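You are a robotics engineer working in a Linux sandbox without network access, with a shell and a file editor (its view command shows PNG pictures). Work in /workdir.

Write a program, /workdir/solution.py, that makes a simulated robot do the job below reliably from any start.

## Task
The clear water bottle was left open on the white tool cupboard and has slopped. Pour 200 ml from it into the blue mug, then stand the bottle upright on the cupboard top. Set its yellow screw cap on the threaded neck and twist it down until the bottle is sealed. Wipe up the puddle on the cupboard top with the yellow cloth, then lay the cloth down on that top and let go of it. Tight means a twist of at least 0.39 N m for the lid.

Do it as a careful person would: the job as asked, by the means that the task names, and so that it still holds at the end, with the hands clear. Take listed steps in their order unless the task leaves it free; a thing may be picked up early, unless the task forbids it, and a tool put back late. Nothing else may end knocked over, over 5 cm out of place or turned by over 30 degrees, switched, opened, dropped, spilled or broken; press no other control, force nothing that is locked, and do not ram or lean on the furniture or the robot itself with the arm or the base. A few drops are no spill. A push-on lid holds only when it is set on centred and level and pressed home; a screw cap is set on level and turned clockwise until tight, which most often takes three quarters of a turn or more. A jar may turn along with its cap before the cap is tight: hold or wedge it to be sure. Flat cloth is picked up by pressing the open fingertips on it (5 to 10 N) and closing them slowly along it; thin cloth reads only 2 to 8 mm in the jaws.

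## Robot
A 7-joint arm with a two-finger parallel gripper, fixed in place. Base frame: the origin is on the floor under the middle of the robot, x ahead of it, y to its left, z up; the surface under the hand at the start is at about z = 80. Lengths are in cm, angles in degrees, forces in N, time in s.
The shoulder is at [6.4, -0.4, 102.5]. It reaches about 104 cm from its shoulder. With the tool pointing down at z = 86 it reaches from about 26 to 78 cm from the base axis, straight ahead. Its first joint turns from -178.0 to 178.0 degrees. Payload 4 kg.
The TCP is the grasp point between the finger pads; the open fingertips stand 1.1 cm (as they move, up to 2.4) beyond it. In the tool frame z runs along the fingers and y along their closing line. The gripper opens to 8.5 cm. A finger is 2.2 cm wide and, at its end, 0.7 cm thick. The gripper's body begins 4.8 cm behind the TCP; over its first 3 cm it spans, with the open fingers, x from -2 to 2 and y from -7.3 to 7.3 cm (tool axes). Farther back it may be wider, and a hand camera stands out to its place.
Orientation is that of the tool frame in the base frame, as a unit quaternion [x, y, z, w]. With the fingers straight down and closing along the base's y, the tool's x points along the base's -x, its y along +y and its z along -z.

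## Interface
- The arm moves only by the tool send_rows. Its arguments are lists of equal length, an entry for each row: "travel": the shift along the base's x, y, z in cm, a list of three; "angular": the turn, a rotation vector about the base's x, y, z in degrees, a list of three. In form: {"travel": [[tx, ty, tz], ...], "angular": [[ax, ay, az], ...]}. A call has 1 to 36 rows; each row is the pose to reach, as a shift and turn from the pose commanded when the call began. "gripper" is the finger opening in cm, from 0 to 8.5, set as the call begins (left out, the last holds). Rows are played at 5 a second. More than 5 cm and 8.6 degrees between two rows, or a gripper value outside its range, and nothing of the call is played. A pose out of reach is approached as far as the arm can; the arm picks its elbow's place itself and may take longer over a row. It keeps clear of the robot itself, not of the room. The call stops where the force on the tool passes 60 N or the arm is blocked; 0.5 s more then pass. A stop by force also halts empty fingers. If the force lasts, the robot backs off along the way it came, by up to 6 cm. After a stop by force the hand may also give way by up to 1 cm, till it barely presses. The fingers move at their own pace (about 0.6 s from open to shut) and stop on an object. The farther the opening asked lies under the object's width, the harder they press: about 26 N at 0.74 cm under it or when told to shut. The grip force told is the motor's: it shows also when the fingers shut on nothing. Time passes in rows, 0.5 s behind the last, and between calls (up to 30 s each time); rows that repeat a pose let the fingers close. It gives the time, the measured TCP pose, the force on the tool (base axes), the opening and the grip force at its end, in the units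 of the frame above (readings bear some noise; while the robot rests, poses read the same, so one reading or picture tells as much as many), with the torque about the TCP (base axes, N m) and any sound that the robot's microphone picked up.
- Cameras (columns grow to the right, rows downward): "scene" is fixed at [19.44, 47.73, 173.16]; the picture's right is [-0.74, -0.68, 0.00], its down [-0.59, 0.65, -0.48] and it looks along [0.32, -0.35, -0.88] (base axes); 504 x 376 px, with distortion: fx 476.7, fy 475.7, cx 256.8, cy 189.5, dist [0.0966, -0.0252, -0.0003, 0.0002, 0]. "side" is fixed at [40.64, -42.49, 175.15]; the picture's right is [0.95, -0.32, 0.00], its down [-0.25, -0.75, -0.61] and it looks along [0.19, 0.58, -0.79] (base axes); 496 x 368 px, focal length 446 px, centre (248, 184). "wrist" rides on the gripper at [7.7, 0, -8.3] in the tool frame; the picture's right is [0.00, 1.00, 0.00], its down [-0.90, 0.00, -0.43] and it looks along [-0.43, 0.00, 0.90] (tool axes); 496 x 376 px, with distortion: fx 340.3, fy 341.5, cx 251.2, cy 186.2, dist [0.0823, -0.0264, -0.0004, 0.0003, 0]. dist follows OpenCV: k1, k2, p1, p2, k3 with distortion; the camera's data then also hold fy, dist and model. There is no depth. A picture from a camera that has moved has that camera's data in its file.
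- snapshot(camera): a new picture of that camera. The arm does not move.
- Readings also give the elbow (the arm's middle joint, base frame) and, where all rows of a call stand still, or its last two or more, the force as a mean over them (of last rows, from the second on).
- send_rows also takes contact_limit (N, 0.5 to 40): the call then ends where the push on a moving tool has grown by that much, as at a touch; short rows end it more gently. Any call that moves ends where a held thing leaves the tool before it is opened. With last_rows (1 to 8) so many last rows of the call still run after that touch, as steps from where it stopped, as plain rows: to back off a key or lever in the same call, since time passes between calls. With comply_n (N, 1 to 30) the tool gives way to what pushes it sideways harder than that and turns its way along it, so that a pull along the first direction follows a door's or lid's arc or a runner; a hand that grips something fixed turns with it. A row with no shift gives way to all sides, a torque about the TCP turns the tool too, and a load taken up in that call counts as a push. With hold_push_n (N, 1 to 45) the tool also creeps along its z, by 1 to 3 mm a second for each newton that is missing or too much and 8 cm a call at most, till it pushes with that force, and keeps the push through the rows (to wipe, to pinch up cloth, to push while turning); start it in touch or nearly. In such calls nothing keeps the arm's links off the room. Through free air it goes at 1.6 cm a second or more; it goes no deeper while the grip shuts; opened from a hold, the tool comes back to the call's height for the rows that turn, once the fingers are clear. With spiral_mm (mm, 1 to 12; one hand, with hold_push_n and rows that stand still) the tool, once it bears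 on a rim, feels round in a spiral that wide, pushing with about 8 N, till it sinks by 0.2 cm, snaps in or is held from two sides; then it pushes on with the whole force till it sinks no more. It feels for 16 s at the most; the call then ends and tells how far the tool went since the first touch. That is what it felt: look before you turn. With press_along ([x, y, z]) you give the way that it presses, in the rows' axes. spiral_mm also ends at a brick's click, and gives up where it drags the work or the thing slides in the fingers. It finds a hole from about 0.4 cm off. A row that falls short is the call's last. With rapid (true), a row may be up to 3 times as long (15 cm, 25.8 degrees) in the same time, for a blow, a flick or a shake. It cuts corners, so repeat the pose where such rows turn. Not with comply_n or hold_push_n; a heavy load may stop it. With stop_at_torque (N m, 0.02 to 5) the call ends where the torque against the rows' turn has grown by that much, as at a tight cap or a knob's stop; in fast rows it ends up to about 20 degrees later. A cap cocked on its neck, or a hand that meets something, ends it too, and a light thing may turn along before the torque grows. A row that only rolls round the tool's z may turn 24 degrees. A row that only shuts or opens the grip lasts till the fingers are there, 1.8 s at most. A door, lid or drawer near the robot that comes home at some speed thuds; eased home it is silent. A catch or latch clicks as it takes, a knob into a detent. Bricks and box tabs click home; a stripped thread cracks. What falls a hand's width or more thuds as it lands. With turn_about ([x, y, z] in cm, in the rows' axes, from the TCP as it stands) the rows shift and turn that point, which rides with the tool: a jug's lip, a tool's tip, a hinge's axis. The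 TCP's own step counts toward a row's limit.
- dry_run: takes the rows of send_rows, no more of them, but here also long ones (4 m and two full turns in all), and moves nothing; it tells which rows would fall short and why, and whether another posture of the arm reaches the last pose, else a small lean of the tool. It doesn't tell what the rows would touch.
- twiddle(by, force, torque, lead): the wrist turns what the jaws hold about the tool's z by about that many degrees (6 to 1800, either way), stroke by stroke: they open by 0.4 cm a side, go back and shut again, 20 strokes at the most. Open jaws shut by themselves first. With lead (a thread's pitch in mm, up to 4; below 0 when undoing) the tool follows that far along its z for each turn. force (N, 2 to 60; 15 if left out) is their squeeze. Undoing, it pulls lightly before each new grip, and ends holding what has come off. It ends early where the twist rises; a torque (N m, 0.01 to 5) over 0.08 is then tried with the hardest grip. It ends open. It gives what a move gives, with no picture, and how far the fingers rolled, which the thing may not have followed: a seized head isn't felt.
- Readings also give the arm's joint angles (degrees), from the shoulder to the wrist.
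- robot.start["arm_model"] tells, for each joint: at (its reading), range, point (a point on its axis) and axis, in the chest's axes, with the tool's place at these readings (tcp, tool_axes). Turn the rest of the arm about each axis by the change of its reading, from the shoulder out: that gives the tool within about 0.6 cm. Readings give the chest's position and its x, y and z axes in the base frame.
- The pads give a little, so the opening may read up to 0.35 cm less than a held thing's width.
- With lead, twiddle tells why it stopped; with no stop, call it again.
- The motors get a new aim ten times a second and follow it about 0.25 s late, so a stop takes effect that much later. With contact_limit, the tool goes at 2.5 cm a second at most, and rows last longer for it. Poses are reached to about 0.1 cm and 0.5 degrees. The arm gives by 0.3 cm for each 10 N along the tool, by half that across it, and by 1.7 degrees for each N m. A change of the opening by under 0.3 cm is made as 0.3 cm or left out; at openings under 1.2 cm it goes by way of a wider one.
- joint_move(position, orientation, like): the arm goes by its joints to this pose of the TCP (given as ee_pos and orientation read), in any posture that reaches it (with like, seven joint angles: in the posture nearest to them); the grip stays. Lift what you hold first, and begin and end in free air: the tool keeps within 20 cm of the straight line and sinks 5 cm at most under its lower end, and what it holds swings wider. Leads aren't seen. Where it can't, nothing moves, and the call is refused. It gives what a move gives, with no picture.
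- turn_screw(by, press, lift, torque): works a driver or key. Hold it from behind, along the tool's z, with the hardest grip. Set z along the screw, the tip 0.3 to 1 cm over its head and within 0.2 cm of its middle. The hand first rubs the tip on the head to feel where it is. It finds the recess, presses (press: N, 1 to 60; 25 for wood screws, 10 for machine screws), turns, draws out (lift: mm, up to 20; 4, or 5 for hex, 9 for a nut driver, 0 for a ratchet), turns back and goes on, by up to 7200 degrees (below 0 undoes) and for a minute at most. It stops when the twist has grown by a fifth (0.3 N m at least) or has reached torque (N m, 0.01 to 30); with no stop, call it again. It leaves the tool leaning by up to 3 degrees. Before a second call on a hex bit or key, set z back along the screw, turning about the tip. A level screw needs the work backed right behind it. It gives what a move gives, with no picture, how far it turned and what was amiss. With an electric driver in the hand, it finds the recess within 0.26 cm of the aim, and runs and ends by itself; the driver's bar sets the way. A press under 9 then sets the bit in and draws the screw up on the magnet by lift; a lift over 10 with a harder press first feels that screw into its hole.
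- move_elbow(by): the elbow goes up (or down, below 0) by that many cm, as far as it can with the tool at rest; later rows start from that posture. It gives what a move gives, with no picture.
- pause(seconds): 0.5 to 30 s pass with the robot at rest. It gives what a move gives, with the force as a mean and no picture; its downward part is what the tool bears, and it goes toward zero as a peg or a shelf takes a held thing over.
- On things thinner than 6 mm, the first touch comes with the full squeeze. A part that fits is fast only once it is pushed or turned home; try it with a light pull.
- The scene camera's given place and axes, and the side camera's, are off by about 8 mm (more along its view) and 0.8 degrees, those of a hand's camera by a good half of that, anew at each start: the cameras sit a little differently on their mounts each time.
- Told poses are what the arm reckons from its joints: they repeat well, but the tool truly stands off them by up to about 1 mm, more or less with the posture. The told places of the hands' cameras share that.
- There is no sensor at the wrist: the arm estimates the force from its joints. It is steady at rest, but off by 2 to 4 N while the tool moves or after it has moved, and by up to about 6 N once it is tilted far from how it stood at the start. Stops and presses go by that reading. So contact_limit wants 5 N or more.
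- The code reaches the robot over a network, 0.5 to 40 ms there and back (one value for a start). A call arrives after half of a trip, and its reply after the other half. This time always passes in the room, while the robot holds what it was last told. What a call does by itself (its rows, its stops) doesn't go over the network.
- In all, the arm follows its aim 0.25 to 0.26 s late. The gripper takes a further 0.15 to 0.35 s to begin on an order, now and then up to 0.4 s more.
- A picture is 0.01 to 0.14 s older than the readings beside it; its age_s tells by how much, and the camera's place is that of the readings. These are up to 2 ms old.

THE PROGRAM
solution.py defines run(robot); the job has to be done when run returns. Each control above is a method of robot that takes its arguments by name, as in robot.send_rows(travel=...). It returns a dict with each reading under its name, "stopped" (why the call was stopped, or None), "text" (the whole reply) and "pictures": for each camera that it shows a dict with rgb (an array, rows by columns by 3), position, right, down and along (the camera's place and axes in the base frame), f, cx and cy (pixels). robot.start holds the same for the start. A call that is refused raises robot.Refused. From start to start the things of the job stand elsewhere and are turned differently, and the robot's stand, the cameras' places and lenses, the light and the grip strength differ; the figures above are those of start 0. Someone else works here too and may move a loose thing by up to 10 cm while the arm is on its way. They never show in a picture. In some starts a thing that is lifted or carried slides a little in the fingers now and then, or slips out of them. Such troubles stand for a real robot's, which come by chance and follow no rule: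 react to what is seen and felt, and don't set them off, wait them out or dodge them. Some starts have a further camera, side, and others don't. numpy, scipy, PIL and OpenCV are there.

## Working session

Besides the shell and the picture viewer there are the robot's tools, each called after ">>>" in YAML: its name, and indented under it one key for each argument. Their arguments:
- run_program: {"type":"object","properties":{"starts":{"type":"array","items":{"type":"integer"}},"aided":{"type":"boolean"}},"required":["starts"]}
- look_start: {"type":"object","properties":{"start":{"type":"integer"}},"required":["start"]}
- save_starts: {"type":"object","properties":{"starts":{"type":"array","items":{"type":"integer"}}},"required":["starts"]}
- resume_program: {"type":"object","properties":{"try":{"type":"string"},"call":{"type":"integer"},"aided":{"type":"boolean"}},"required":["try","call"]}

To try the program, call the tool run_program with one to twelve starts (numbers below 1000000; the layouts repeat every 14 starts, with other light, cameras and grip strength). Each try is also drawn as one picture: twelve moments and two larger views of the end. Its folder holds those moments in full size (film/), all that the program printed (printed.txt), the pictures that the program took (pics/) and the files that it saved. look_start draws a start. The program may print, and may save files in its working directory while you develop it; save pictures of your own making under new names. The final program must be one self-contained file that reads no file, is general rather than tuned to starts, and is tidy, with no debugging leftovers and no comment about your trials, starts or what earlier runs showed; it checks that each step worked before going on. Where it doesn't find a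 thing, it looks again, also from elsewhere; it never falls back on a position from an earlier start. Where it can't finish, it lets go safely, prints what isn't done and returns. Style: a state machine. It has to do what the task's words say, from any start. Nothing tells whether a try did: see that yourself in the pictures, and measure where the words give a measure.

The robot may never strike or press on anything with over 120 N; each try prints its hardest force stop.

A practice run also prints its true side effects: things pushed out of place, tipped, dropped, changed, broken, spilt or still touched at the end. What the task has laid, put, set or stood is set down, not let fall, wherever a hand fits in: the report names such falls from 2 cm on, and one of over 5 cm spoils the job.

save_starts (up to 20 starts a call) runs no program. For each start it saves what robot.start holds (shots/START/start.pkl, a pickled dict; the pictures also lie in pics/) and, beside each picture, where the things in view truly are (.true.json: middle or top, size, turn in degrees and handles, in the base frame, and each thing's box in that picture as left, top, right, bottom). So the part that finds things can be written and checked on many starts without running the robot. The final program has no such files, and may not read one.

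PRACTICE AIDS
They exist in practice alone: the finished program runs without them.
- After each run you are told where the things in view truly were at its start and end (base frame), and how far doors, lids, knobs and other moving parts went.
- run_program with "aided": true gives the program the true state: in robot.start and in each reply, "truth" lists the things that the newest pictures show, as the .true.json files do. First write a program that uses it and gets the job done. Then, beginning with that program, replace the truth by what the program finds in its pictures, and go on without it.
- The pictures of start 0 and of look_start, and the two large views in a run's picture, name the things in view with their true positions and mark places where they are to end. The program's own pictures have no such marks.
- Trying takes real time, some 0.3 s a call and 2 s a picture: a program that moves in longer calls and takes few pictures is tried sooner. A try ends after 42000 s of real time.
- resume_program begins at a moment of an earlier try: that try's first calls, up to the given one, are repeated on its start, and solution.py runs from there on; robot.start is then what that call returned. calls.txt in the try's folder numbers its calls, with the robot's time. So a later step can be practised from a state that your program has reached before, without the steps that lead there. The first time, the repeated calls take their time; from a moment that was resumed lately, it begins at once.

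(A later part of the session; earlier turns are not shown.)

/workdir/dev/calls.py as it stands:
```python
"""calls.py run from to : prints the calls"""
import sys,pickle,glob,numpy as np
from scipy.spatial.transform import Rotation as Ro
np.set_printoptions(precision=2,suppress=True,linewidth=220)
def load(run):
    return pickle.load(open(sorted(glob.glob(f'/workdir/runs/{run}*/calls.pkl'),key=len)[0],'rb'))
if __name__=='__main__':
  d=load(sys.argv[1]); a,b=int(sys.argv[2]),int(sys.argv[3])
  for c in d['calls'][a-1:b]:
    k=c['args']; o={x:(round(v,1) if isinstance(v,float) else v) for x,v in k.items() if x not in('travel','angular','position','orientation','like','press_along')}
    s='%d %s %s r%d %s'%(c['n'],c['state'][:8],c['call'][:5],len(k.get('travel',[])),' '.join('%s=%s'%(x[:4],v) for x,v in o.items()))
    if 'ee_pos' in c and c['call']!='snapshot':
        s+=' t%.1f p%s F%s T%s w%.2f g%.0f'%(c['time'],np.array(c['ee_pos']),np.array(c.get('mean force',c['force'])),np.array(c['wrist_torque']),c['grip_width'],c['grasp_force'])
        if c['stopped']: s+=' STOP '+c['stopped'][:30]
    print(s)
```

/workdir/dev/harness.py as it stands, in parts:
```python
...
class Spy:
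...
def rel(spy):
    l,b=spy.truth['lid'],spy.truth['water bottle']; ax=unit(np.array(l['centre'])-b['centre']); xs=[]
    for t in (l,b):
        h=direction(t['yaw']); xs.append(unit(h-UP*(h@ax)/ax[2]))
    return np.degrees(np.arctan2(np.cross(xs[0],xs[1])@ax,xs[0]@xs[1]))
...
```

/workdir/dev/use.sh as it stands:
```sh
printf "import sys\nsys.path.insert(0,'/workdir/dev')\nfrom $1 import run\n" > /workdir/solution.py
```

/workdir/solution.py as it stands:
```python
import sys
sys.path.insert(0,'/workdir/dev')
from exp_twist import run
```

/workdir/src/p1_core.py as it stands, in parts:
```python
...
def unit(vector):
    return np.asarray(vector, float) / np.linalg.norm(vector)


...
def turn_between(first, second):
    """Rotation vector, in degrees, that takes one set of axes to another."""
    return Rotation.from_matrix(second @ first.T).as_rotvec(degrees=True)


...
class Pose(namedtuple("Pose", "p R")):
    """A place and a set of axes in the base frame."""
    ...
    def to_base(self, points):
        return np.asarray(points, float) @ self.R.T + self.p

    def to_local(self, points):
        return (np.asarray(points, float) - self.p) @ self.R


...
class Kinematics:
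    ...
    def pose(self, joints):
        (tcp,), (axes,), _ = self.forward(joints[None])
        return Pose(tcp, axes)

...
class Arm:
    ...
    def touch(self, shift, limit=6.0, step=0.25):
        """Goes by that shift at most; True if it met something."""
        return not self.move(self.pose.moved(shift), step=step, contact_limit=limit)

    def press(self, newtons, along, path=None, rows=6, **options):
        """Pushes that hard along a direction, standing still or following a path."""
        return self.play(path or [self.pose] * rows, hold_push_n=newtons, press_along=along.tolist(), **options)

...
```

>>> resume_program:
  try: "049_start4"
  call: 211
  aided: true

```text
start 4: the program ran to its end; ended at 361 s after 16 calls; force stops 0; side effects: water bottle/cap is still touched; picture: runs/068_start4/film.png
truly, at the start (base frame, cm): water bottle middle [57.6, 32.0, 90.6], turned 70.0 degrees; mug middle [44.0, 38.8, 84.7], turned 140.0 degrees; tool cupboard top top [61.2, 7.5, 80.0], turned -45.0 degrees; microfibre cloth middle [39.0, 19.4, 80.3], its own corners [[55.3, 19.2, 80.5], [39.9, 35.4, 80.3], [23.4, 19.9, 80.4], [38.9, 3.7, 80.3]], 100% lying open; top left parts cabinet drawer middle [69.0, 14.6, 103.4], slid to 0.0 (shut 0.0, open 12.5); middle left parts cabinet drawer middle [69.0, 14.6, 93.7], slid to 0.0 (shut 0.0, open 12.5); nut middle [68.2, 12.1, 91.3], turned -110.0 degrees; lid middle [55.2, 7.1, 80.6], turned 135.0 degrees; top second parts cabinet drawer middle [75.9, 7.8, 103.4], slid to 0.0 (shut 0.0, open 12.5); bottom left parts cabinet drawer middle [69.0, 14.6, 84.0], slid to 0.0 (shut 0.0, open 12.5)
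truly, at the end (base frame, cm): water bottle middle [61.6, 25.9, 91.8], turned -55.0 degrees; mug middle [44.0, 38.8, 84.7], turned 140.0 degrees; tool cupboard top top [61.2, 7.5, 80.0], turned -45.0 degrees; microfibre cloth middle [39.0, 19.4, 80.3], its own corners [[55.3, 19.2, 80.5], [39.9, 35.4, 80.3], [23.4, 19.9, 80.4], [38.9, 3.7, 80.3]], 100% lying open; lid middle [55.6, 26.4, 100.2], turned 62.0 degrees; top left parts cabinet drawer middle [69.0, 14.6, 103.4], slid to 0.0 (shut 0.0, open 12.5); middle left parts cabinet drawer middle [69.0, 14.6, 93.7], slid to 0.0 (shut 0.0, open 12.5); nut middle [68.2, 12.1, 91.3], turned -110.0 degrees; bottom left parts cabinet drawer middle [69.0, 14.6, 84.0], slid to 0.0 (shut 0.0, open 12.5); nut middle [70.4, 17.7, 81.6], turned -135.0 degrees; nut middle [68.2, 12.1, 81.6], turned -110.0 degrees; top second parts cabinet drawer middle [75.9, 7.8, 103.4], slid to 0.0 (shut 0.0, open 12.5); middle second parts cabinet drawer middle [75.9, 7.8, 93.7], slid to 0.0 (shut 0.0, open 12.5); washer middle [75.0, 5.2, 91.0], turned -110.0 degrees; bottom second parts cabinet drawer middle [75.9, 7.8, 84.0], slid to 0.0 (shut 0.0, open 12.5); washer middle [77.2, 10.8, 81.3], turned -135.0 degrees
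truly, parts that move: top left parts cabinet drawer slides from 0 (shut) to 125 (open) mm: 0 at the start, 0 to 0 on the way, 0 at the end; middle left parts cabinet drawer slides from 0 (shut) to 125 (open) mm: 0 at the start, 0 to 0 on the way, 0 at the end; top second parts cabinet drawer slides from 0 (shut) to 125 (open) mm: 0 at the start, 0 to 0 on the way, 0 at the end; bottom left parts cabinet drawer slides from 0 (shut) to 125 (open) mm: 0 at the start, 0 to 0 on the way, 0 at the end; middle second parts cabinet drawer slides from 0 (shut) to 125 (open) mm: 0 at the start, 0 to 0 on the way, 0 at the end; bottom second parts cabinet drawer slides from 0 (shut) to 125 (open) mm: 0 at the start, 0 to 0 on the way, 0 at the end
 -0.7 touch sq27 dREL 1.2 slip -0.04 len 20.34 F 1 T 0.05 w 3.15 tilt 37 mis 0.2
 -0.5 press 26 12 dREL 0.3 slip 0.04 len 20.28 F 24 T 0.32 w 3.15 tilt 37 mis 0.6
 -0.1 turn 26 12 dREL 9.7 slip 0.01 len 20.26 F 24 T 0.58 w 3.15 tilt 37 mis 0.4
  5.5 turn 26 8 dREL 11.8 slip 0.13 len 20.16 F 26 T 0.78 w 3.20 tilt 36 mis 0.7
 11.7 turn 26 8 dREL 11.9 slip 0.17 len 20.06 F 24 T 0.63 w 3.15 tilt 36 mis 0.4
 12.9 turn 26 8 dREL 11.6 slip 0.29 len 20.02 F 27 T 0.49 w 3.13 tilt 36 mis 0.1
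 17.4 turn 28 8 dREL 11.6 slip 0.34 len 19.91 F 28 T 0.59 w 3.15 tilt 35 mis 0.2
 17.8 turn 28 8 dREL 13.4 slip 0.36 len 19.89 F 28 T 0.67 w 3.15 tilt 35 mis 0.3
 19.2 turn 30 8 dREL 13.9 slip 0.47 len 19.77 F 30 T 0.65 w 3.15 tilt 35 mis 0.4
 27.1 turn 30 8 dREL 13.9 slip 0.63 len 19.61 F 27 T 0.47 w 3.20 tilt 35 mis 0.3
 35.4 turn 32 8 dREL 13.8 slip 0.87 len 19.36 F 31 T 0.56 w 3.15 tilt 36 mis 0.5
 42.7 turn 32 8 dREL 13.8 slip 1.05 len 19.19 F 30 T 0.57 w 3.15 tilt 36 mis 0.4
 42.9 back      dREL 13.4 slip 1.04 len 21.19 F -1 T 0.03 w 3.15 tilt 36 mis 2.6
```

```bash
cd /workdir; cat > dev/exp_kcal.py <<'E'
"""torque against the cap's turn beyond its seat, many times over"""
from harness import *
from calls import load
def run(robot):
    spy=Spy(robot); arm=Arm(spy)
    cs=load('042_start31')['calls']; w=[c for c in cs if c['state']=='twist_in_corner']
    pr=[c for c in w if 'press_along' in c['args']]; t=pr[0]['truth']; spy.truth=dict(t)
    ax=unit(np.array(t['water bottle']['centre'])-t['lid']['centre']); foot=np.array(t['water bottle']['centre'])+ax*BOTTLE_HEIGHT/2
    P=Pose(np.array(pr[0]['ee_pos']),Rotation.from_quat(pr[0]['orientation']).as_matrix()); on_axis=P.to_local(np.array(t['lid']['centre'])+0.65*ax)*[1,0,1]
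    toward=unit(np.array(w[1]['args']['travel'][-1])); r0=rel(spy); out=[]
    axis=lambda: unit(foot-arm.pose.to_base(on_axis)); d=lambda:(rel(spy)-r0+180)%360-180
    for _ in range(2):
        if arm.touch(9*toward,limit=12,step=0.5): break
    arm.press(36,axis(),rows=12); give=0
    def turn(deg,tag):
        nonlocal give
        a=axis(); R0=arm.pose.R; arm.press(36,a,arc(arm.pose,a,deg,arm.pose.to_base(on_axis),2.0))
        give+=deg-turn_between(R0,arm.pose.R)@a
        out.append((tag,deg,d(),-arm.torque@a,give,-arm.force@a,np.linalg.norm(foot-arm.pose.to_base(on_axis))))
    for cycle in range(14):
        for i in range(5): turn(4 if i else 5,i)
        turn(-1.5,5); turn(-max(4,d()+1.5),6); turn(1.0,7)
        if out[-1][-1]<out[0][-1]-0.5: break
    pickle.dump(out,open('kcal.pkl','wb')); print(len(out),out[-1])
E
sh dev/use.sh exp_kcal; python3 - <<'E'
import sys; sys.path[:0]=['/workdir/dev','/workdir/src']
from calls import load
cs=load('042_start31')['calls']
print([(x['n'],x['call'],x['args'].get('contact_limit')) for x in cs if x['state']=='twist_in_corner'][:3])
E
```

```text
[(155, 'send_rows', None), (156, 'send_rows', 12), (157, 'send_rows', None)]
```

>>> resume_program:
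  try: "042_start31"
  call: 155
  aided: true

```text
start 31: the program ran to its end; ended at 373 s after 115 calls; force stops 0; side effects: water bottle/cap is still touched; picture: runs/069_start31/film.png
truly, at the start (base frame, cm): water bottle middle [60.6, 31.2, 90.6], turned -95.0 degrees; mug middle [47.4, 46.4, 84.7], turned -9.0 degrees; tool cupboard top top [61.2, 14.6, 80.0], turned -45.0 degrees; microfibre cloth middle [39.0, 26.5, 80.3], its own corners [[55.3, 26.3, 80.5], [39.9, 42.5, 80.3], [23.4, 26.9, 80.4], [38.9, 10.7, 80.3]], 100% lying open; top left parts cabinet drawer middle [69.0, 21.7, 103.4], slid to 0.0 (shut 0.0, open 12.5); middle left parts cabinet drawer middle [69.0, 21.7, 93.7], slid to 0.0 (shut 0.0, open 12.5); nut middle [68.2, 19.2, 91.3], turned -110.0 degrees; top second parts cabinet drawer middle [75.9, 14.8, 103.4], slid to 0.0 (shut 0.0, open 12.5); lid middle [55.2, 14.1, 80.6], turned 135.0 degrees; middle second parts cabinet drawer middle [75.9, 14.8, 93.7], slid to 0.0 (shut 0.0, open 12.5); bottom left parts cabinet drawer middle [69.0, 21.7, 84.0], slid to 0.0 (shut 0.0, open 12.5)
truly, at the end (base frame, cm): water bottle middle [62.7, 33.6, 90.1], turned 79.0 degrees; mug middle [47.4, 46.4, 84.7], turned -9.0 degrees; tool cupboard top top [61.2, 14.6, 80.0], turned -45.0 degrees; microfibre cloth middle [39.0, 26.5, 80.3], its own corners [[55.3, 26.3, 80.5], [39.9, 42.5, 80.3], [23.4, 26.9, 80.4], [38.9, 10.7, 80.3]], 100% lying open; lid middle [56.5, 34.0, 98.4], turned 20.0 degrees; top left parts cabinet drawer middle [69.0, 21.7, 103.4], slid to 0.0 (shut 0.0, open 12.5); middle left parts cabinet drawer middle [69.0, 21.7, 93.7], slid to 0.0 (shut 0.0, open 12.5); bottom left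 parts cabinet drawer middle [69.0, 21.7, 84.0], slid to 0.0 (shut 0.0, open 12.5); top second parts cabinet drawer middle [75.9, 14.8, 103.4], slid to 0.0 (shut 0.0, open 12.5); middle second parts cabinet drawer middle [75.9, 14.8, 93.7], slid to 0.0 (shut 0.0, open 12.5); bottom second parts cabinet drawer middle [75.9, 14.8, 84.0], slid to 0.0 (shut 0.0, open 12.5); top third parts cabinet drawer middle [82.7, 8.0, 103.4], slid to 0.0 (shut 0.0, open 12.5); middle third parts cabinet drawer middle [82.7, 8.0, 93.7], slid to 0.0 (shut 0.0, open 12.5); bottom third parts cabinet drawer middle [82.7, 8.0, 84.0], slid to 0.0 (shut 0.0, open 12.5)
truly, parts that move: top left parts cabinet drawer slides from 0 (shut) to 125 (open) mm: 0 at the start, 0 to 0 on the way, 0 at the end; middle left parts cabinet drawer slides from 0 (shut) to 125 (open) mm: 0 at the start, 0 to 0 on the way, 0 at the end; top second parts cabinet drawer slides from 0 (shut) to 125 (open) mm: 0 at the start, 0 to 0 on the way, 0 at the end; middle second parts cabinet drawer slides from 0 (shut) to 125 (open) mm: 0 at the start, 0 to 0 on the way, 0 at the end; bottom left parts cabinet drawer slides from 0 (shut) to 125 (open) mm: 0 at the start, 0 to 0 on the way, 0 at the end; middle third parts cabinet drawer slides from 0 (shut) to 125 (open) mm: 0 at the start, 0 to 0 on the way, 0 at the end; bottom second parts cabinet drawer slides from 0 (shut) to 125 (open) mm: 0 at the start, 0 to 0 on the way, 0 at the end; bottom third parts cabinet drawer slides from 0 (shut) to 125 (open) mm: 0 at the start, 0 to 0 on the way, 0 at the end
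112 (7, 1.0, np.float64(4.378001677226223), np.float64(0.17571086067747135), np.float64(-0.2450725639093856), np.float64(34.79937753901823), np.float64(19.745453127337715))
```

```bash
cd /workdir; python3 - <<'E'
import pickle,numpy as np,glob
np.set_printoptions(precision=2,suppress=True,linewidth=200)
o=np.array(pickle.load(open(sorted(glob.glob('runs/*/kcal.pkl'))[-1],'rb')))
print(o[:16])
for t in range(8):
    m=o[o[:,0]==t]; print(t,len(m),'dREL %.1f T %.3f +- %.3f give %.2f +- %.2f F %.1f'%(m[:,2].mean(),m[:,3].mean(),m[:,3].std()/len(m)**.5,m[:,4].mean(),m[:,4].std()/len(m)**.5,m[:,5].mean()))
m=o[o[:,0]<4]; print(np.polyfit(m[:,2],m[:,3],1),np.polyfit(m[:,2],m[:,4],1))
E
```

```text
[[  0.     5.     2.5    0.35   0.39  34.87  20.27]
 [  1.     4.     6.97   0.54   0.67  35.    20.26]
 [  2.     4.    10.19   0.64   0.93  35.92  20.25]
 [  3.     4.    14.14   0.75   1.14  36.37  20.24]
 [  4.     4.    18.48   0.75   1.18  36.35  20.25]
 [  5.    -1.5   17.7    0.22   0.23  36.61  20.25]
 [  6.   -19.2    0.8   -0.07  -0.4   34.38  20.25]
 [  7.     1.    -0.42   0.24   0.04  34.22  20.25]
 [  0.     5.     4.95   0.4    0.48  36.25  20.23]
 [  1.     4.     8.18   0.64   0.74  35.52  20.22]
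 [  2.     4.    12.19   0.73   1.29  35.97  20.24]
 [  3.     4.    16.13   0.79   1.24  37.12  20.22]
 [  4.     4.    18.     0.83   1.41  36.58  20.22]
 [  5.    -1.5   18.     0.34   0.36  34.95  20.22]
 [  6.   -19.5    0.75  -0.22  -0.22  35.73  20.22]
 [  7.     1.     1.6    0.15   0.45  35.29  20.22]]
0 14 dREL 6.2 T 0.454 +- 0.019 give 0.62 +- 0.04 F 35.6
1 14 dREL 10.0 T 0.590 +- 0.015 give 0.83 +- 0.03 F 35.9
2 14 dREL 12.8 T 0.665 +- 0.014 give 0.99 +- 0.05 F 35.7
3 14 dREL 16.1 T 0.778 +- 0.023 give 1.21 +- 0.03 F 35.9
4 14 dREL 19.2 T 0.877 +- 0.019 give 1.36 +- 0.04 F 35.9
5 14 dREL 19.0 T 0.325 +- 0.019 give 0.31 +- 0.03 F 36.0
6 14 dREL 2.1 T -0.156 +- 0.017 give -0.59 +- 0.05 F 35.4
7 14 dREL 2.1 T 0.156 +- 0.021 give 0.08 +- 0.04 F 35.6
[0.03 0.28] [0.06 0.26]
```

```bash
cd /workdir; cp solution_061.py solution.py; cmp solution.py solution_061.py
```

```text
(no output)
```

>>> run_program:
  starts: [2009,2010,2011,2012,2013,2014,2015]

```text
start 2009: the program ran to its end; ended at 203 s after 122 calls; force stops 0; side effects: water bottle/cap on the floor; picture: runs/070_start2009/film.png
truly, at the start (base frame, cm): water bottle middle [63.5, 32.7, 90.6], turned -74.0 degrees; mug middle [47.7, 44.2, 84.7], turned 158.0 degrees; tool cupboard top top [61.2, 14.6, 80.0], turned -45.0 degrees; microfibre cloth middle [39.0, 26.5, 80.3], its own corners [[55.3, 26.3, 80.5], [39.9, 42.5, 80.3], [23.4, 26.9, 80.4], [38.9, 10.7, 80.3]], 100% lying open; top left parts cabinet drawer middle [69.0, 21.7, 103.4], slid to 0.0 (shut 0.0, open 12.5); top second parts cabinet drawer middle [75.9, 14.8, 103.4], slid to 0.0 (shut 0.0, open 12.5); lid middle [55.2, 14.1, 80.6], turned 135.0 degrees; middle left parts cabinet drawer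 middle [69.0, 21.7, 93.7], slid to 0.0 (shut 0.0, open 12.5); masking tape middle [69.3, -8.5, 81.2], turned 135.0 degrees; top third parts cabinet drawer middle [82.7, 8.0, 103.4], slid to 0.0 (shut 0.0, open 12.5); washer middle [75.0, 12.3, 91.0], turned -110.0 degrees; middle second parts cabinet drawer middle [75.9, 14.8, 93.7], slid to 0.0 (shut 0.0, open 12.5)
truly, at the end (base frame, cm): water bottle middle [54.0, 35.7, 90.6], turned 1.0 degrees; mug middle [47.7, 44.2, 84.7], turned 158.0 degrees; tool cupboard top top [61.2, 14.6, 80.0], turned -45.0 degrees; microfibre cloth middle [39.0, 26.5, 80.3], its own corners [[55.3, 26.3, 80.5], [39.9, 42.5, 80.3], [23.4, 26.9, 80.4], [38.9, 10.7, 80.3]], 100% lying open; top left parts cabinet drawer middle [69.0, 21.7, 103.4], slid to 0.0 (shut 0.0, open 12.5); top second parts cabinet drawer middle [75.9, 14.8, 103.4], slid to 0.0 (shut 0.0, open 12.5); top third parts cabinet drawer middle [82.7, 8.0, 103.4], slid to 0.0 (shut 0.0, open 12.5); nut middle [68.2, 19.2, 91.3], turned -110.0 degrees; middle left parts cabinet drawer middle [69.0, 21.7, 93.7], slid to 0.0 (shut 0.0, open 12.5); middle second parts cabinet drawer middle [75.9, 14.8, 93.7], slid to 0.0 (shut 0.0, open 12.5); washer middle [75.0, 12.3, 91.0], turned -110.0 degrees; masking tape middle [69.3, -8.5, 81.2], turned 135.0 degrees
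truly, parts that move: top left parts cabinet drawer slides from 0 (shut) to 125 (open) mm: 0 at the start, 0 to 0 on the way, 0 at the end; top second parts cabinet drawer slides from 0 (shut) to 125 (open) mm: 0 at the start, 0 to 0 on the way, 0 at the end; middle left parts cabinet drawer slides from 0 (shut) to 125 (open) mm: 0 at the start, 0 to 0 on the way, 0 at the end; top third parts cabinet drawer slides from 0 (shut) to 125 (open) mm: 0 at the start, 0 to 0 on the way, 0 at the end; middle second parts cabinet drawer slides from 0 (shut) to 125 (open) mm: 0 at the start, 0 to 0 on the way, 0 at the end; bottom left parts cabinet drawer slides from 0 (shut) to 125 (open) mm: 0 at the start, 0 to 0 on the way, 0 at the end; bottom second parts cabinet drawer slides from 0 (shut) to 125 (open) mm: 0 at the start, 0 to 0 on the way, 0 at the end; middle third parts cabinet drawer slides from 0 (shut) to 125 (open) mm: 0 at the start, 0 to 0 on the way, 0 at the end
The mug holds 202 ml.
Stopped: the cap is nowhere to be seen.
Not done: seal the bottle, wipe up the puddle, lay the cloth down.

start 2010: the program ran to its end; ended at 403 s after 231 calls; force stops 0; side effects: none; picture: runs/070_start2010/film.png
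truly, at the start (base frame, cm): water bottle middle [53.9, 62.9, 90.6], turned 49.0 degrees; mug middle [29.5, 62.6, 84.7], turned 140.0 degrees; tool cupboard top top [63.0, 48.6, 80.0], turned 0.0 degrees; microfibre cloth middle [38.8, 41.3, 80.3], its own corners [[50.6, 52.7, 80.5], [28.2, 53.2, 80.3], [27.5, 30.6, 80.4], [49.9, 30.1, 80.3]], 100% lying open; lid middle [59.0, 44.0, 80.6], turned 180.0 degrees; top left parts cabinet drawer middle [63.5, 59.1, 103.4], slid to 0.0 (shut 0.0, open 12.5)
truly, at the end (base frame, cm): water bottle middle [48.1, 61.4, 90.6], turned -125.0 degrees; mug middle [29.5, 62.6, 84.7], turned 140.0 degrees; tool cupboard top top [63.0, 48.6, 80.0], turned 0.0 degrees; microfibre cloth middle [37.8, 40.3, 81.6], its own corners [[41.9, 43.2, 80.2], [34.9, 44.1, 80.3], [28.1, 34.9, 80.3], [38.2, 35.2, 80.3]], 38% lying open; masking tape middle [85.0, 38.0, 81.2], turned 180.0 degrees; top left parts cabinet drawer middle [63.5, 59.1, 103.4], slid to 0.0 (shut 0.0, open 12.5); middle left parts cabinet drawer middle [63.5, 59.1, 93.7], slid to 0.0 (shut 0.0, open 12.5); top second parts cabinet drawer middle [73.2, 59.1, 103.4], slid to 0.0 (shut 0.0, open 12.5); middle second parts cabinet drawer middle [73.2, 59.1, 93.7], slid to 0.0 (shut 0.0, open 12.5); nut middle [64.7, 56.7, 81.6], turned -65.0 degrees; bottom left parts cabinet drawer middle [63.5, 59.1, 84.0], slid to 0.0 (shut 0.0, open 12.5); lid middle [48.1, 61.4, 101.0], turned 146.0 degrees; top third parts cabinet drawer middle [82.9, 59.1, 103.4], slid to 0.0 (shut 0.0, open 12.5); washer middle [74.4, 56.7, 81.3], turned -65.0 degrees; washer middle [72.0, 62.2, 91.0], turned -90.0 degrees; bottom second parts cabinet drawer middle [73.2, 59.1, 84.0],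 slid to 0.0 (shut 0.0, open 12.5)
truly, parts that move: top left parts cabinet drawer slides from 0 (shut) to 125 (open) mm: 0 at the start, 0 to 0 on the way, 0 at the end; middle left parts cabinet drawer slides from 0 (shut) to 125 (open) mm: 0 at the start, 0 to 0 on the way, 0 at the end; top second parts cabinet drawer slides from 0 (shut) to 125 (open) mm: 0 at the start, 0 to 0 on the way, 0 at the end; middle second parts cabinet drawer slides from 0 (shut) to 125 (open) mm: 0 at the start, 0 to 0 on the way, 0 at the end; bottom left parts cabinet drawer slides from 0 (shut) to 125 (open) mm: 0 at the start, 0 to 0 on the way, 0 at the end; top third parts cabinet drawer slides from 0 (shut) to 125 (open) mm: 0 at the start, 0 to 0 on the way, 0 at the end; bottom second parts cabinet drawer slides from 0 (shut) to 125 (open) mm: 0 at the start, 0 to 0 on the way, 0 at the end; middle third parts cabinet drawer slides from 0 (shut) to 125 (open) mm: 0 at the start, 0 to 0 on the way, 0 at the end
The mug holds 194 ml.
The cap took a twist of 0.67 N m.
The job is done.

start 2011: the program ran to its end; ended at 484 s after 285 calls; force stops 0; side effects: none; picture: runs/070_start2011/film.png
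truly, at the start (base frame, cm): water bottle middle [68.8, 23.1, 90.6], turned 165.0 degrees; mug middle [55.4, 35.4, 84.7], turned 131.0 degrees; tool cupboard top top [68.3, 7.5, 80.0], turned -45.0 degrees; microfibre cloth middle [46.0, 19.4, 80.3], its own corners [[62.4, 19.2, 80.5], [46.9, 35.4, 80.3], [30.5, 19.9, 80.4], [46.0, 3.7, 80.3]], 100% lying open; top left parts cabinet drawer middle [76.1, 14.6, 103.4], slid to 0.0 (shut 0.0, open 12.5); lid middle [62.2, 7.1, 80.6], turned 135.0 degrees; middle left parts cabinet drawer middle [76.1, 14.6, 93.7], slid to 0.0 (shut 0.0, open 12.5); nut middle [75.2, 12.1, 91.3], turned -110.0 degrees; top second parts cabinet drawer middle [82.9, 7.8, 103.4], slid to 0.0 (shut 0.0, open 12.5); middle second parts cabinet drawer middle [82.9, 7.8, 93.7], slid to 0.0 (shut 0.0, open 12.5); bottom left parts cabinet drawer middle [76.1, 14.6, 84.0], slid to 0.0 (shut 0.0, open 12.5); nut middle [75.2, 12.1, 81.6], turned -110.0 degrees
truly, at the end (base frame, cm): water bottle middle [63.7, 26.0, 90.6], turned 10.0 degrees; mug middle [55.4, 35.4, 84.7], turned 131.0 degrees; tool cupboard top top [68.3, 7.5, 80.0], turned -45.0 degrees; microfibre cloth middle [43.7, 18.3, 82.0], its own corners [[49.4, 20.2, 80.3], [43.6, 22.3, 80.4], [35.7, 23.4, 80.4], [43.6, 12.1, 80.3]], 30% lying open; top left parts cabinet drawer middle [76.1, 14.6, 103.4], slid to 0.0 (shut 0.0, open 12.5); lid middle [63.7, 26.0, 101.0], turned 134.0 degrees; middle left parts cabinet drawer middle [76.1, 14.6, 93.7], slid to 0.0 (shut 0.0, open 12.5); top second parts cabinet drawer middle [82.9, 7.8, 103.4], slid to 0.0 (shut 0.0, open 12.5); middle second parts cabinet drawer middle [82.9, 7.8, 93.7], slid to 0.0 (shut 0.0, open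 12.5); nut middle [75.2, 12.1, 81.6], turned -110.0 degrees; bottom left parts cabinet drawer middle [76.1, 14.6, 84.0], slid to 0.0 (shut 0.0, open 12.5); masking tape middle [76.4, -15.6, 81.2], turned 135.0 degrees; bottom second parts cabinet drawer middle [82.9, 7.8, 84.0], slid to 0.0 (shut 0.0, open 12.5); washer middle [82.1, 5.2, 81.3], turned -110.0 degrees; top third parts cabinet drawer middle [89.8, 0.9, 103.4], slid to 0.0 (shut 0.0, open 12.5); middle third parts cabinet drawer middle [89.8, 0.9, 93.7], slid to 0.0 (shut 0.0, open 12.5)
truly, parts that move: top left parts cabinet drawer slides from 0 (shut) to 125 (open) mm: 0 at the start, 0 to 0 on the way, 0 at the end; middle left parts cabinet drawer slides from 0 (shut) to 125 (open) mm: 0 at the start, 0 to 0 on the way, 0 at the end; top second parts cabinet drawer slides from 0 (shut) to 125 (open) mm: 0 at the start, 0 to 0 on the way, 0 at the end; middle second parts cabinet drawer slides from 0 (shut) to 125 (open) mm: 0 at the start, 0 to 0 on the way, 0 at the end; bottom left parts cabinet drawer slides from 0 (shut) to 125 (open) mm: 0 at the start, 0 to 0 on the way, 0 at the end; top third parts cabinet drawer slides from 0 (shut) to 125 (open) mm: 0 at the start, 0 to 0 on the way, 0 at the end; middle third parts cabinet drawer slides from 0 (shut) to 125 (open) mm: 0 at the start, 0 to 0 on the way, 0 at the end; bottom second parts cabinet drawer slides from 0 (shut) to 125 (open) mm: 0 at the start, 0 to 0 on the way, 0 at the end
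The mug holds 202 ml.
The cap took a twist of 0.41 N m.
The job is done.

start 2012: the program ran to its end; ended at 458 s after 251 calls; force stops 0; side effects: none; picture: runs/070_start2012/film.png
truly, at the start (base frame, cm): water bottle middle [61.9, 24.9, 90.6], turned 119.0 degrees; mug middle [49.4, 40.4, 84.7], turned -30.0 degrees; tool cupboard top top [61.2, 7.5, 80.0], turned -45.0 degrees; microfibre cloth middle [39.0, 19.4, 80.3], its own corners [[55.3, 19.2, 80.5], [39.9, 35.4, 80.3], [23.4, 19.9, 80.4], [38.9, 3.7, 80.3]], 100% lying open
truly, at the end (base frame, cm): water bottle middle [53.6, 28.1, 90.6], turned -93.0 degrees; mug middle [49.4, 40.4, 84.7], turned -30.0 degrees; tool cupboard top top [61.2, 7.5, 80.0], turned -45.0 degrees; microfibre cloth middle [37.4, 18.4, 81.9], its own corners [[39.5, 18.1, 80.3], [32.0, 21.1, 80.3], [27.0, 19.5, 80.3], [37.7, 13.8, 80.9]], 30% lying open; top left parts cabinet drawer middle [69.0, 14.6, 103.4], slid to 0.0 (shut 0.0, open 12.5); nut middle [68.2, 12.1, 91.3], turned -110.0 degrees; middle left parts cabinet drawer middle [69.0, 14.6, 93.7], slid to 0.0 (shut 0.0, open 12.5); lid middle [53.6, 28.1, 101.0], turned -10.0 degrees; top second parts cabinet drawer middle [75.9, 7.8, 103.4], slid to 0.0 (shut 0.0, open 12.5); washer middle [75.0, 5.2, 91.0], turned -110.0 degrees; middle second parts cabinet drawer middle [75.9, 7.8, 93.7], slid to 0.0 (shut 0.0, open 12.5); bottom left parts cabinet drawer middle [69.0, 14.6, 84.0], slid to 0.0 (shut 0.0, open 12.5); nut middle [68.2, 12.1, 81.6], turned -110.0 degrees; bottom second parts cabinet drawer middle [75.9, 7.8, 84.0], slid to 0.0 (shut 0.0, open 12.5); washer middle [75.0, 5.2, 81.3], turned -110.0 degrees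; masking tape middle [69.3, -15.6, 81.2], turned 135.0 degrees
truly, parts that move: top left parts cabinet drawer slides from 0 (shut) to 125 (open) mm: 0 at the start, 0 to 0 on the way, 0 at the end; top second parts cabinet drawer slides from 0 (shut) to 125 (open) mm: 0 at the start, 0 to 0 on the way, 0 at the end; middle left parts cabinet drawer slides from 0 (shut) to 125 (open) mm: 0 at the start, 0 to 0 on the way, 0 at the end; middle second parts cabinet drawer slides from 0 (shut) to 125 (open) mm: 0 at the start, 0 to 0 on the way, 0 at the end; top third parts cabinet drawer slides from 0 (shut) to 125 (open) mm: 0 at the start, 0 to 0 on the way, 0 at the end; bottom left parts cabinet drawer slides from 0 (shut) to 125 (open) mm: 0 at the start, 0 to 0 on the way, 0 at the end; middle third parts cabinet drawer slides from 0 (shut) to 125 (open) mm: 0 at the start, 0 to 0 on the way, 0 at the end; bottom second parts cabinet drawer slides from 0 (shut) to 125 (open) mm: 0 at the start, 0 to 0 on the way, 0 at the end
The mug holds 199 ml.
The cap took a twist of 0.36 N m.
Not done: seal the bottle.

start 2013: the program ran to its end; ended at 481 s after 279 calls; force stops 0; side effects: none; picture: runs/070_start2013/film.png
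truly, at the start (base frame, cm): water bottle middle [58.9, 29.6, 90.6], turned 167.0 degrees; mug middle [45.4, 40.3, 84.7], turned -76.0 degrees; tool cupboard top top [61.2, 7.5, 80.0], turned -45.0 degrees; microfibre cloth middle [39.0, 19.4, 80.3], its own corners [[55.3, 19.2, 80.5], [39.9, 35.4, 80.3], [23.4, 19.9, 80.4], [38.9, 3.7, 80.3]], 100% lying open
truly, at the end (base frame, cm): water bottle middle [56.6, 25.7, 90.6], turned 6.0 degrees; mug middle [45.4, 40.3, 84.7], turned -76.0 degrees; tool cupboard top top [61.2, 7.5, 80.0], turned -45.0 degrees; microfibre cloth middle [35.5, 18.7, 81.8], its own corners [[40.4, 15.7, 80.3], [32.9, 21.9, 80.9], [25.3, 21.4, 80.3], [34.8, 12.6, 80.5]], 33% lying open; top left parts cabinet drawer middle [69.0, 14.6, 103.4], slid to 0.0 (shut 0.0, open 12.5); lid middle [56.6, 25.7, 101.0], turned 10.0 degrees; nut middle [68.2, 12.1, 91.3], turned -110.0 degrees; middle left parts cabinet drawer middle [69.0, 14.6, 93.7], slid to 0.0 (shut 0.0, open 12.5); top second parts cabinet drawer middle [75.9, 7.8, 103.4], slid to 0.0 (shut 0.0, open 12.5); washer middle [75.0, 5.2, 91.0], turned -110.0 degrees; middle second parts cabinet drawer middle [75.9, 7.8, 93.7], slid to 0.0 (shut 0.0, open 12.5); bottom left parts cabinet drawer middle [69.0, 14.6, 84.0], slid to 0.0 (shut 0.0, open 12.5); nut middle [68.2, 12.1, 81.6], turned -110.0 degrees; washer middle [77.2, 10.8, 91.0], turned -135.0 degrees; bottom second parts cabinet drawer middle [75.9, 7.8, 84.0], slid to 0.0 (shut 0.0, open 12.5); washer middle [75.0, 5.2, 81.3], turned -110.0 degrees
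truly, parts that move: top left parts cabinet drawer slides from 0 (shut) to 125 (open) mm: 0 at the start, 0 to 0 on the way, 0 at the end; top second parts cabinet drawer slides from 0 (shut) to 125 (open) mm: 0 at the start, 0 to 0 on the way, 0 at the end; middle left parts cabinet drawer slides from 0 (shut) to 125 (open) mm: 0 at the start, 0 to 0 on the way, 0 at the end; middle second parts cabinet drawer slides from 0 (shut) to 125 (open) mm: 0 at the start, 0 to 0 on the way, 0 at the end; top third parts cabinet drawer slides from 0 (shut) to 125 (open) mm: 0 at the start, 0 to 0 on the way, 0 at the end; bottom left parts cabinet drawer slides from 0 (shut) to 125 (open) mm: 0 at the start, 0 to 0 on the way, 0 at the end; middle third parts cabinet drawer slides from 0 (shut) to 125 (open) mm: 0 at the start, 0 to 0 on the way, 0 at the end; bottom second parts cabinet drawer slides from 0 (shut) to 125 (open) mm: 0 at the start, 0 to 0 on the way, 0 at the end
The mug holds 204 ml.
The cap took a twist of 0.92 N m.
The job is done.

start 2014: the program ran to its end; ended at 396 s after 218 calls; force stops 0; side effects: none; picture: runs/070_start2014/film.png
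truly, at the start (base frame, cm): water bottle middle [66.9, 33.7, 90.6], turned -79.0 degrees; mug middle [51.1, 48.4, 84.7], turned 36.0 degrees; tool cupboard top top [68.3, 14.6, 80.0], turned -45.0 degrees; microfibre cloth middle [46.0, 26.5, 80.3], its own corners [[62.4, 26.3, 80.5], [46.9, 42.5, 80.3], [30.5, 26.9, 80.4], [46.0, 10.7, 80.3]], 100% lying open
truly, at the end (base frame, cm): water bottle middle [66.4, 32.8, 90.6], turned -173.0 degrees; mug middle [51.1, 48.4, 84.7], turned 36.0 degrees; tool cupboard top top [68.3, 14.6, 80.0], turned -45.0 degrees; microfibre cloth middle [45.0, 27.0, 81.6], its own corners [[48.1, 25.6, 80.3], [42.3, 30.5, 80.3], [37.3, 30.2, 80.3], [45.2, 21.5, 80.3]], 35% lying open; top left parts cabinet drawer middle [76.1, 21.7, 103.4], slid to 0.0 (shut 0.0, open 12.5); middle left parts cabinet drawer middle [76.1, 21.7, 93.7], slid to 0.0 (shut 0.0, open 12.5); lid middle [66.4, 32.8, 101.0], turned 152.0 degrees; top second parts cabinet drawer middle [82.9, 14.8, 103.4], slid to 0.0 (shut 0.0, open 12.5); middle second parts cabinet drawer middle [82.9, 14.8, 93.7], slid to 0.0 (shut 0.0, open 12.5); nut middle [75.2, 19.2, 81.6], turned -110.0 degrees; bottom left parts cabinet drawer middle [76.1, 21.7, 84.0], slid to 0.0 (shut 0.0, open 12.5); masking tape middle [76.4, -8.5, 81.2], turned 135.0 degrees; bottom second parts cabinet drawer middle [82.9, 14.8, 84.0], slid to 0.0 (shut 0.0, open 12.5); washer middle [82.1, 12.3, 81.3], turned -110.0 degrees; top third parts cabinet drawer middle [89.8, 8.0, 103.4], slid to 0.0 (shut 0.0, open 12.5); bottom third parts cabinet drawer middle [89.8, 8.0, 84.0], slid to 0.0 (shut 0.0, open 12.5)
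truly, parts that move: top left parts cabinet drawer slides from 0 (shut) to 125 (open) mm: 0 at the start, 0 to 0 on the way, 0 at the end; middle left parts cabinet drawer slides from 0 (shut) to 125 (open) mm: 0 at the start, 0 to 0 on the way, 0 at the end; top second parts cabinet drawer slides from 0 (shut) to 125 (open) mm: 0 at the start, 0 to 0 on the way, 0 at the end; middle second parts cabinet drawer slides from 0 (shut) to 125 (open) mm: 0 at the start, 0 to 0 on the way, 0 at the end; bottom left parts cabinet drawer slides from 0 (shut) to 125 (open) mm: 0 at the start, 0 to 0 on the way, 0 at the end; top third parts cabinet drawer slides from 0 (shut) to 125 (open) mm: 0 at the start, 0 to 0 on the way, 0 at the end; bottom second parts cabinet drawer slides from 0 (shut) to 125 (open) mm: 0 at the start, 0 to 0 on the way, 0 at the end; bottom third parts cabinet drawer slides from 0 (shut) to 125 (open) mm: 0 at the start, 0 to 0 on the way, 0 at the end
The mug holds 199 ml.
The cap took a twist of 0.66 N m.
The job is done.

start 2015: the program ran to its end; ended at 435 s after 241 calls; force stops 0; side effects: none; picture: runs/070_start2015/film.png
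truly, at the start (base frame, cm): water bottle middle [63.3, 32.6, 90.6], turned -7.0 degrees; mug middle [50.0, 43.0, 84.7], turned 149.0 degrees; tool cupboard top top [64.8, 11.0, 80.0], turned -45.0 degrees; microfibre cloth middle [42.5, 23.0, 80.3], its own corners [[58.9, 22.7, 80.5], [43.4, 38.9, 80.3], [27.0, 23.4, 80.4], [42.4, 7.2, 80.3]], 100% lying open
truly, at the end (base frame, cm): water bottle middle [62.7, 29.1, 90.6], turned -163.0 degrees; mug middle [50.0, 43.0, 84.7], turned 149.0 degrees; tool cupboard top top [64.8, 11.0, 80.0], turned -45.0 degrees; microfibre cloth middle [42.2, 24.0, 81.9], its own corners [[44.7, 22.1, 80.3], [37.3, 27.6, 80.3], [32.3, 26.3, 80.4], [41.5, 18.5, 80.3]], 31% lying open; top left parts cabinet drawer middle [72.5, 18.2, 103.4], slid to 0.0 (shut 0.0, open 12.5); nut middle [71.7, 15.6, 91.3], turned -110.0 degrees; middle left parts cabinet drawer middle [72.5, 18.2, 93.7], slid to 0.0 (shut 0.0, open 12.5); lid middle [62.7, 29.1, 101.0], turned 21.0 degrees; top second parts cabinet drawer middle [79.4, 11.3, 103.4], slid to 0.0 (shut 0.0, open 12.5); washer middle [78.6, 8.8, 91.0], turned -110.0 degrees; middle second parts cabinet drawer middle [79.4, 11.3, 93.7], slid to 0.0 (shut 0.0, open 12.5); nut middle [73.9, 21.2, 91.3], turned -135.0 degrees; nut middle [71.7, 15.6, 81.6], turned -110.0 degrees; bottom left parts cabinet drawer middle [72.5, 18.2, 84.0], slid to 0.0 (shut 0.0, open 12.5); masking tape middle [72.8, -12.0, 81.2], turned 135.0 degrees; washer middle [80.8, 14.4, 91.0], turned -135.0 degrees
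truly, parts that move: top left parts cabinet drawer slides from 0 (shut) to 125 (open) mm: 0 at the start, 0 to 0 on the way, 0 at the end; middle left parts cabinet drawer slides from 0 (shut) to 125 (open) mm: 0 at the start, 0 to 0 on the way, 0 at the end; top second parts cabinet drawer slides from 0 (shut) to 125 (open) mm: 0 at the start, 0 to 0 on the way, 0 at the end; middle second parts cabinet drawer slides from 0 (shut) to 125 (open) mm: 0 at the start, 0 to 0 on the way, 0 at the end; top third parts cabinet drawer slides from 0 (shut) to 125 (open) mm: 0 at the start, 0 to 0 on the way, 0 at the end; bottom left parts cabinet drawer slides from 0 (shut) to 125 (open) mm: 0 at the start, 0 to 0 on the way, 0 at the end; top right parts cabinet drawer slides from 0 (shut) to 125 (open) mm: 0 at the start, 0 to 0 on the way, 0 at the end; middle third parts cabinet drawer slides from 0 (shut) to 125 (open) mm: 0 at the start, 0 to 0 on the way, 0 at the end
The mug holds 202 ml.
The cap took a twist of 0.91 N m.
The job is done.
```

```bash
cd /workdir; cmp solution.py solution_061.py && echo same; ls runs/070_start2009 runs/070_start2009/pics | tr '\n' ' '; sed -n 88,125p runs/070_start2009/calls.txt | tr '\n' ';'; echo; sed -n 130,251p runs/070_start2012/calls.txt | tr '\n' ';'
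```

```text
same
runs/070_start2009: calls.txt film film.png pics printed.txt solution.py  runs/070_start2009/pics: 000_scene.json 000_scene.png 000_side.json 000_side.png 000_wrist.json 000_wrist.png 003_wrist.json 003_wrist.png 005_wrist.json 005_wrist.png 008_wrist.json 008_wrist.png 010_wrist.json 010_wrist.png 013_wrist.json 013_wrist.png 014_scene.json 014_scene.png 015_side.json 015_side.png 019_wrist.json 019_wrist.png 025_wrist.json 025_wrist.png 027_wrist.json 027_wrist.png 029_wrist.json 029_wrist.png 032_wrist.json 032_wrist.png 033_scene.json 033_scene.png 034_side.json 034_side.png 047_wrist.json 047_wrist.png 050_wrist.json 050_wrist.png 055_wrist.json 055_wrist.png 058_wrist.json 058_wrist.png 062_wrist.json 062_wrist.png 063_scene.json 063_scene.png 064_side.json 064_side.png 071_wrist.json 071_wrist.png 077_wrist.json 077_wrist.png 079_wrist.json 079_wrist.png 081_wrist.json 081_wrist.png 084_wrist.json 084_wrist.png 086_wrist.json 086_wrist.png 087_scene.json 087_scene.png 088_side.json 088_side.png 097_wrist.json 097_wrist.png 099_wrist.json 099_wrist.png 107_wrist.json 107_wrist.png 109_wrist.json 109_wrist.png 113_wrist.json 113_wrist.png 118_wrist.json 118_wrist.png 122_wrist.json 122_wrist.png 125_wrist.json 125_wrist.png 131_wrist.json 131_wrist.png 133_wrist.json 133_wrist.png 135_wrist.json 135_wrist.png 137_wrist.json 137_wrist.png 141_wrist.json 141_wrist.png 145_wrist.json 145_wrist.png 88 133.0 s send_rows;89 133.0 s snapshot;90 135.7 s joint_move;91 135.7 s snapshot;92 140.6 s joint_move;93 142.9 s joint_move;94 142.9 s snapshot;95 151.9 s joint_move;96 156.0 s joint_move;97 157.5 s send_rows;98 157.5 s snapshot;99 159.3 s send_rows;100 161.3 s send_rows;101 161.3 s snapshot;102 164.2 s send_rows;103 166.3 s send_rows;104 166.3 s snapshot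;105 168.2 s send_rows;106 169.1 s send_rows;107 174.1 s joint_move;108 175.4 s send_rows;109 175.4 s snapshot;110 178.4 s joint_move;111 178.4 s snapshot;112 180.4 s joint_move;113 180.4 s snapshot;114 182.4 s joint_move;115 182.4 s snapshot;116 188.1 s joint_move;117 193.4 s joint_move;118 193.4 s snapshot;119 196.7 s joint_move;120 199.5 s joint_move;121 199.6 s snapshot;122 202.6 s send_rows;
130 188.2 s send_rows;131 189.9 s send_rows;132 191.3 s send_rows;133 194.8 s send_rows;134 195.7 s send_rows;135 197.0 s send_rows;136 200.9 s send_rows;137 202.4 s send_rows;138 203.8 s send_rows;139 207.3 s send_rows;140 208.2 s send_rows;141 209.1 s send_rows;142 210.4 s send_rows;143 214.3 s send_rows;144 216.2 s send_rows;145 217.7 s send_rows;146 217.7 s snapshot;147 219.0 s joint_move;148 219.9 s send_rows;149 219.9 s snapshot;150 222.0 s send_rows;151 223.7 s send_rows;152 224.8 s send_rows;153 226.3 s send_rows;154 229.3 s send_rows;155 233.2 s send_rows;156 237.5 s send_rows;157 241.6 s send_rows;158 244.5 s send_rows;159 246.8 s send_rows;160 249.1 s send_rows;161 250.0 s send_rows;162 250.9 s send_rows;163 256.5 s send_rows;164 260.4 s send_rows;165 262.1 s send_rows;166 263.8 s send_rows;167 265.4 s send_rows;168 265.4 s snapshot;169 268.7 s joint_move;170 268.8 s snapshot;171 270.8 s send_rows;172 272.5 s send_rows;173 273.7 s send_rows;174 275.2 s send_rows;175 278.3 s send_rows;176 282.2 s send_rows;177 288.5 s send_rows;178 291.4 s send_rows;179 293.7 s send_rows;180 294.6 s send_rows;181 299.2 s send_rows;182 303.1 s send_rows;183 304.7 s send_rows;184 306.4 s send_rows;185 307.9 s send_rows;186 307.9 s snapshot;187 309.7 s joint_move;188 309.7 s snapshot;189 311.8 s send_rows;190 312.7 s send_rows;191 314.6 s send_rows;192 316.0 s send_rows;193 317.3 s send_rows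;194 320.5 s send_rows;195 324.4 s send_rows;196 328.8 s send_rows;197 332.8 s send_rows;198 335.7 s send_rows;199 338.0 s send_rows;200 339.0 s send_rows;201 339.9 s send_rows;202 345.4 s send_rows;203 349.3 s send_rows;204 350.8 s send_rows;205 352.5 s send_rows;206 354.0 s send_rows;207 354.0 s snapshot;208 361.1 s joint_move;209 362.6 s send_rows;210 362.6 s snapshot;211 365.8 s joint_move;212 365.8 s snapshot;213 375.9 s joint_move;214 377.6 s send_rows;215 377.6 s snapshot;216 379.4 s send_rows;217 383.6 s send_rows;218 385.1 s send_rows;219 387.1 s send_rows;220 389.0 s send_rows;221 390.9 s send_rows;222 392.8 s send_rows;223 394.5 s send_rows;224 396.0 s send_rows;225 397.9 s send_rows;226 402.0 s send_rows;227 404.1 s send_rows;228 407.2 s send_rows;229 408.4 s send_rows;230 411.7 s send_rows;231 412.6 s send_rows;232 415.7 s send_rows;233 416.6 s send_rows;234 419.7 s send_rows;235 422.9 s send_rows;236 424.0 s send_rows;237 427.1 s send_rows;238 428.0 s send_rows;239 431.3 s send_rows;240 432.2 s send_rows;241 435.3 s send_rows;242 440.3 s send_rows;243 442.8 s send_rows;244 444.9 s send_rows;245 446.8 s send_rows;246 448.7 s send_rows;247 452.5 s joint_move;248 453.8 s send_rows;249 453.8 s snapshot;250 457.8 s joint_move;251 457.8 s snapshot;
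```

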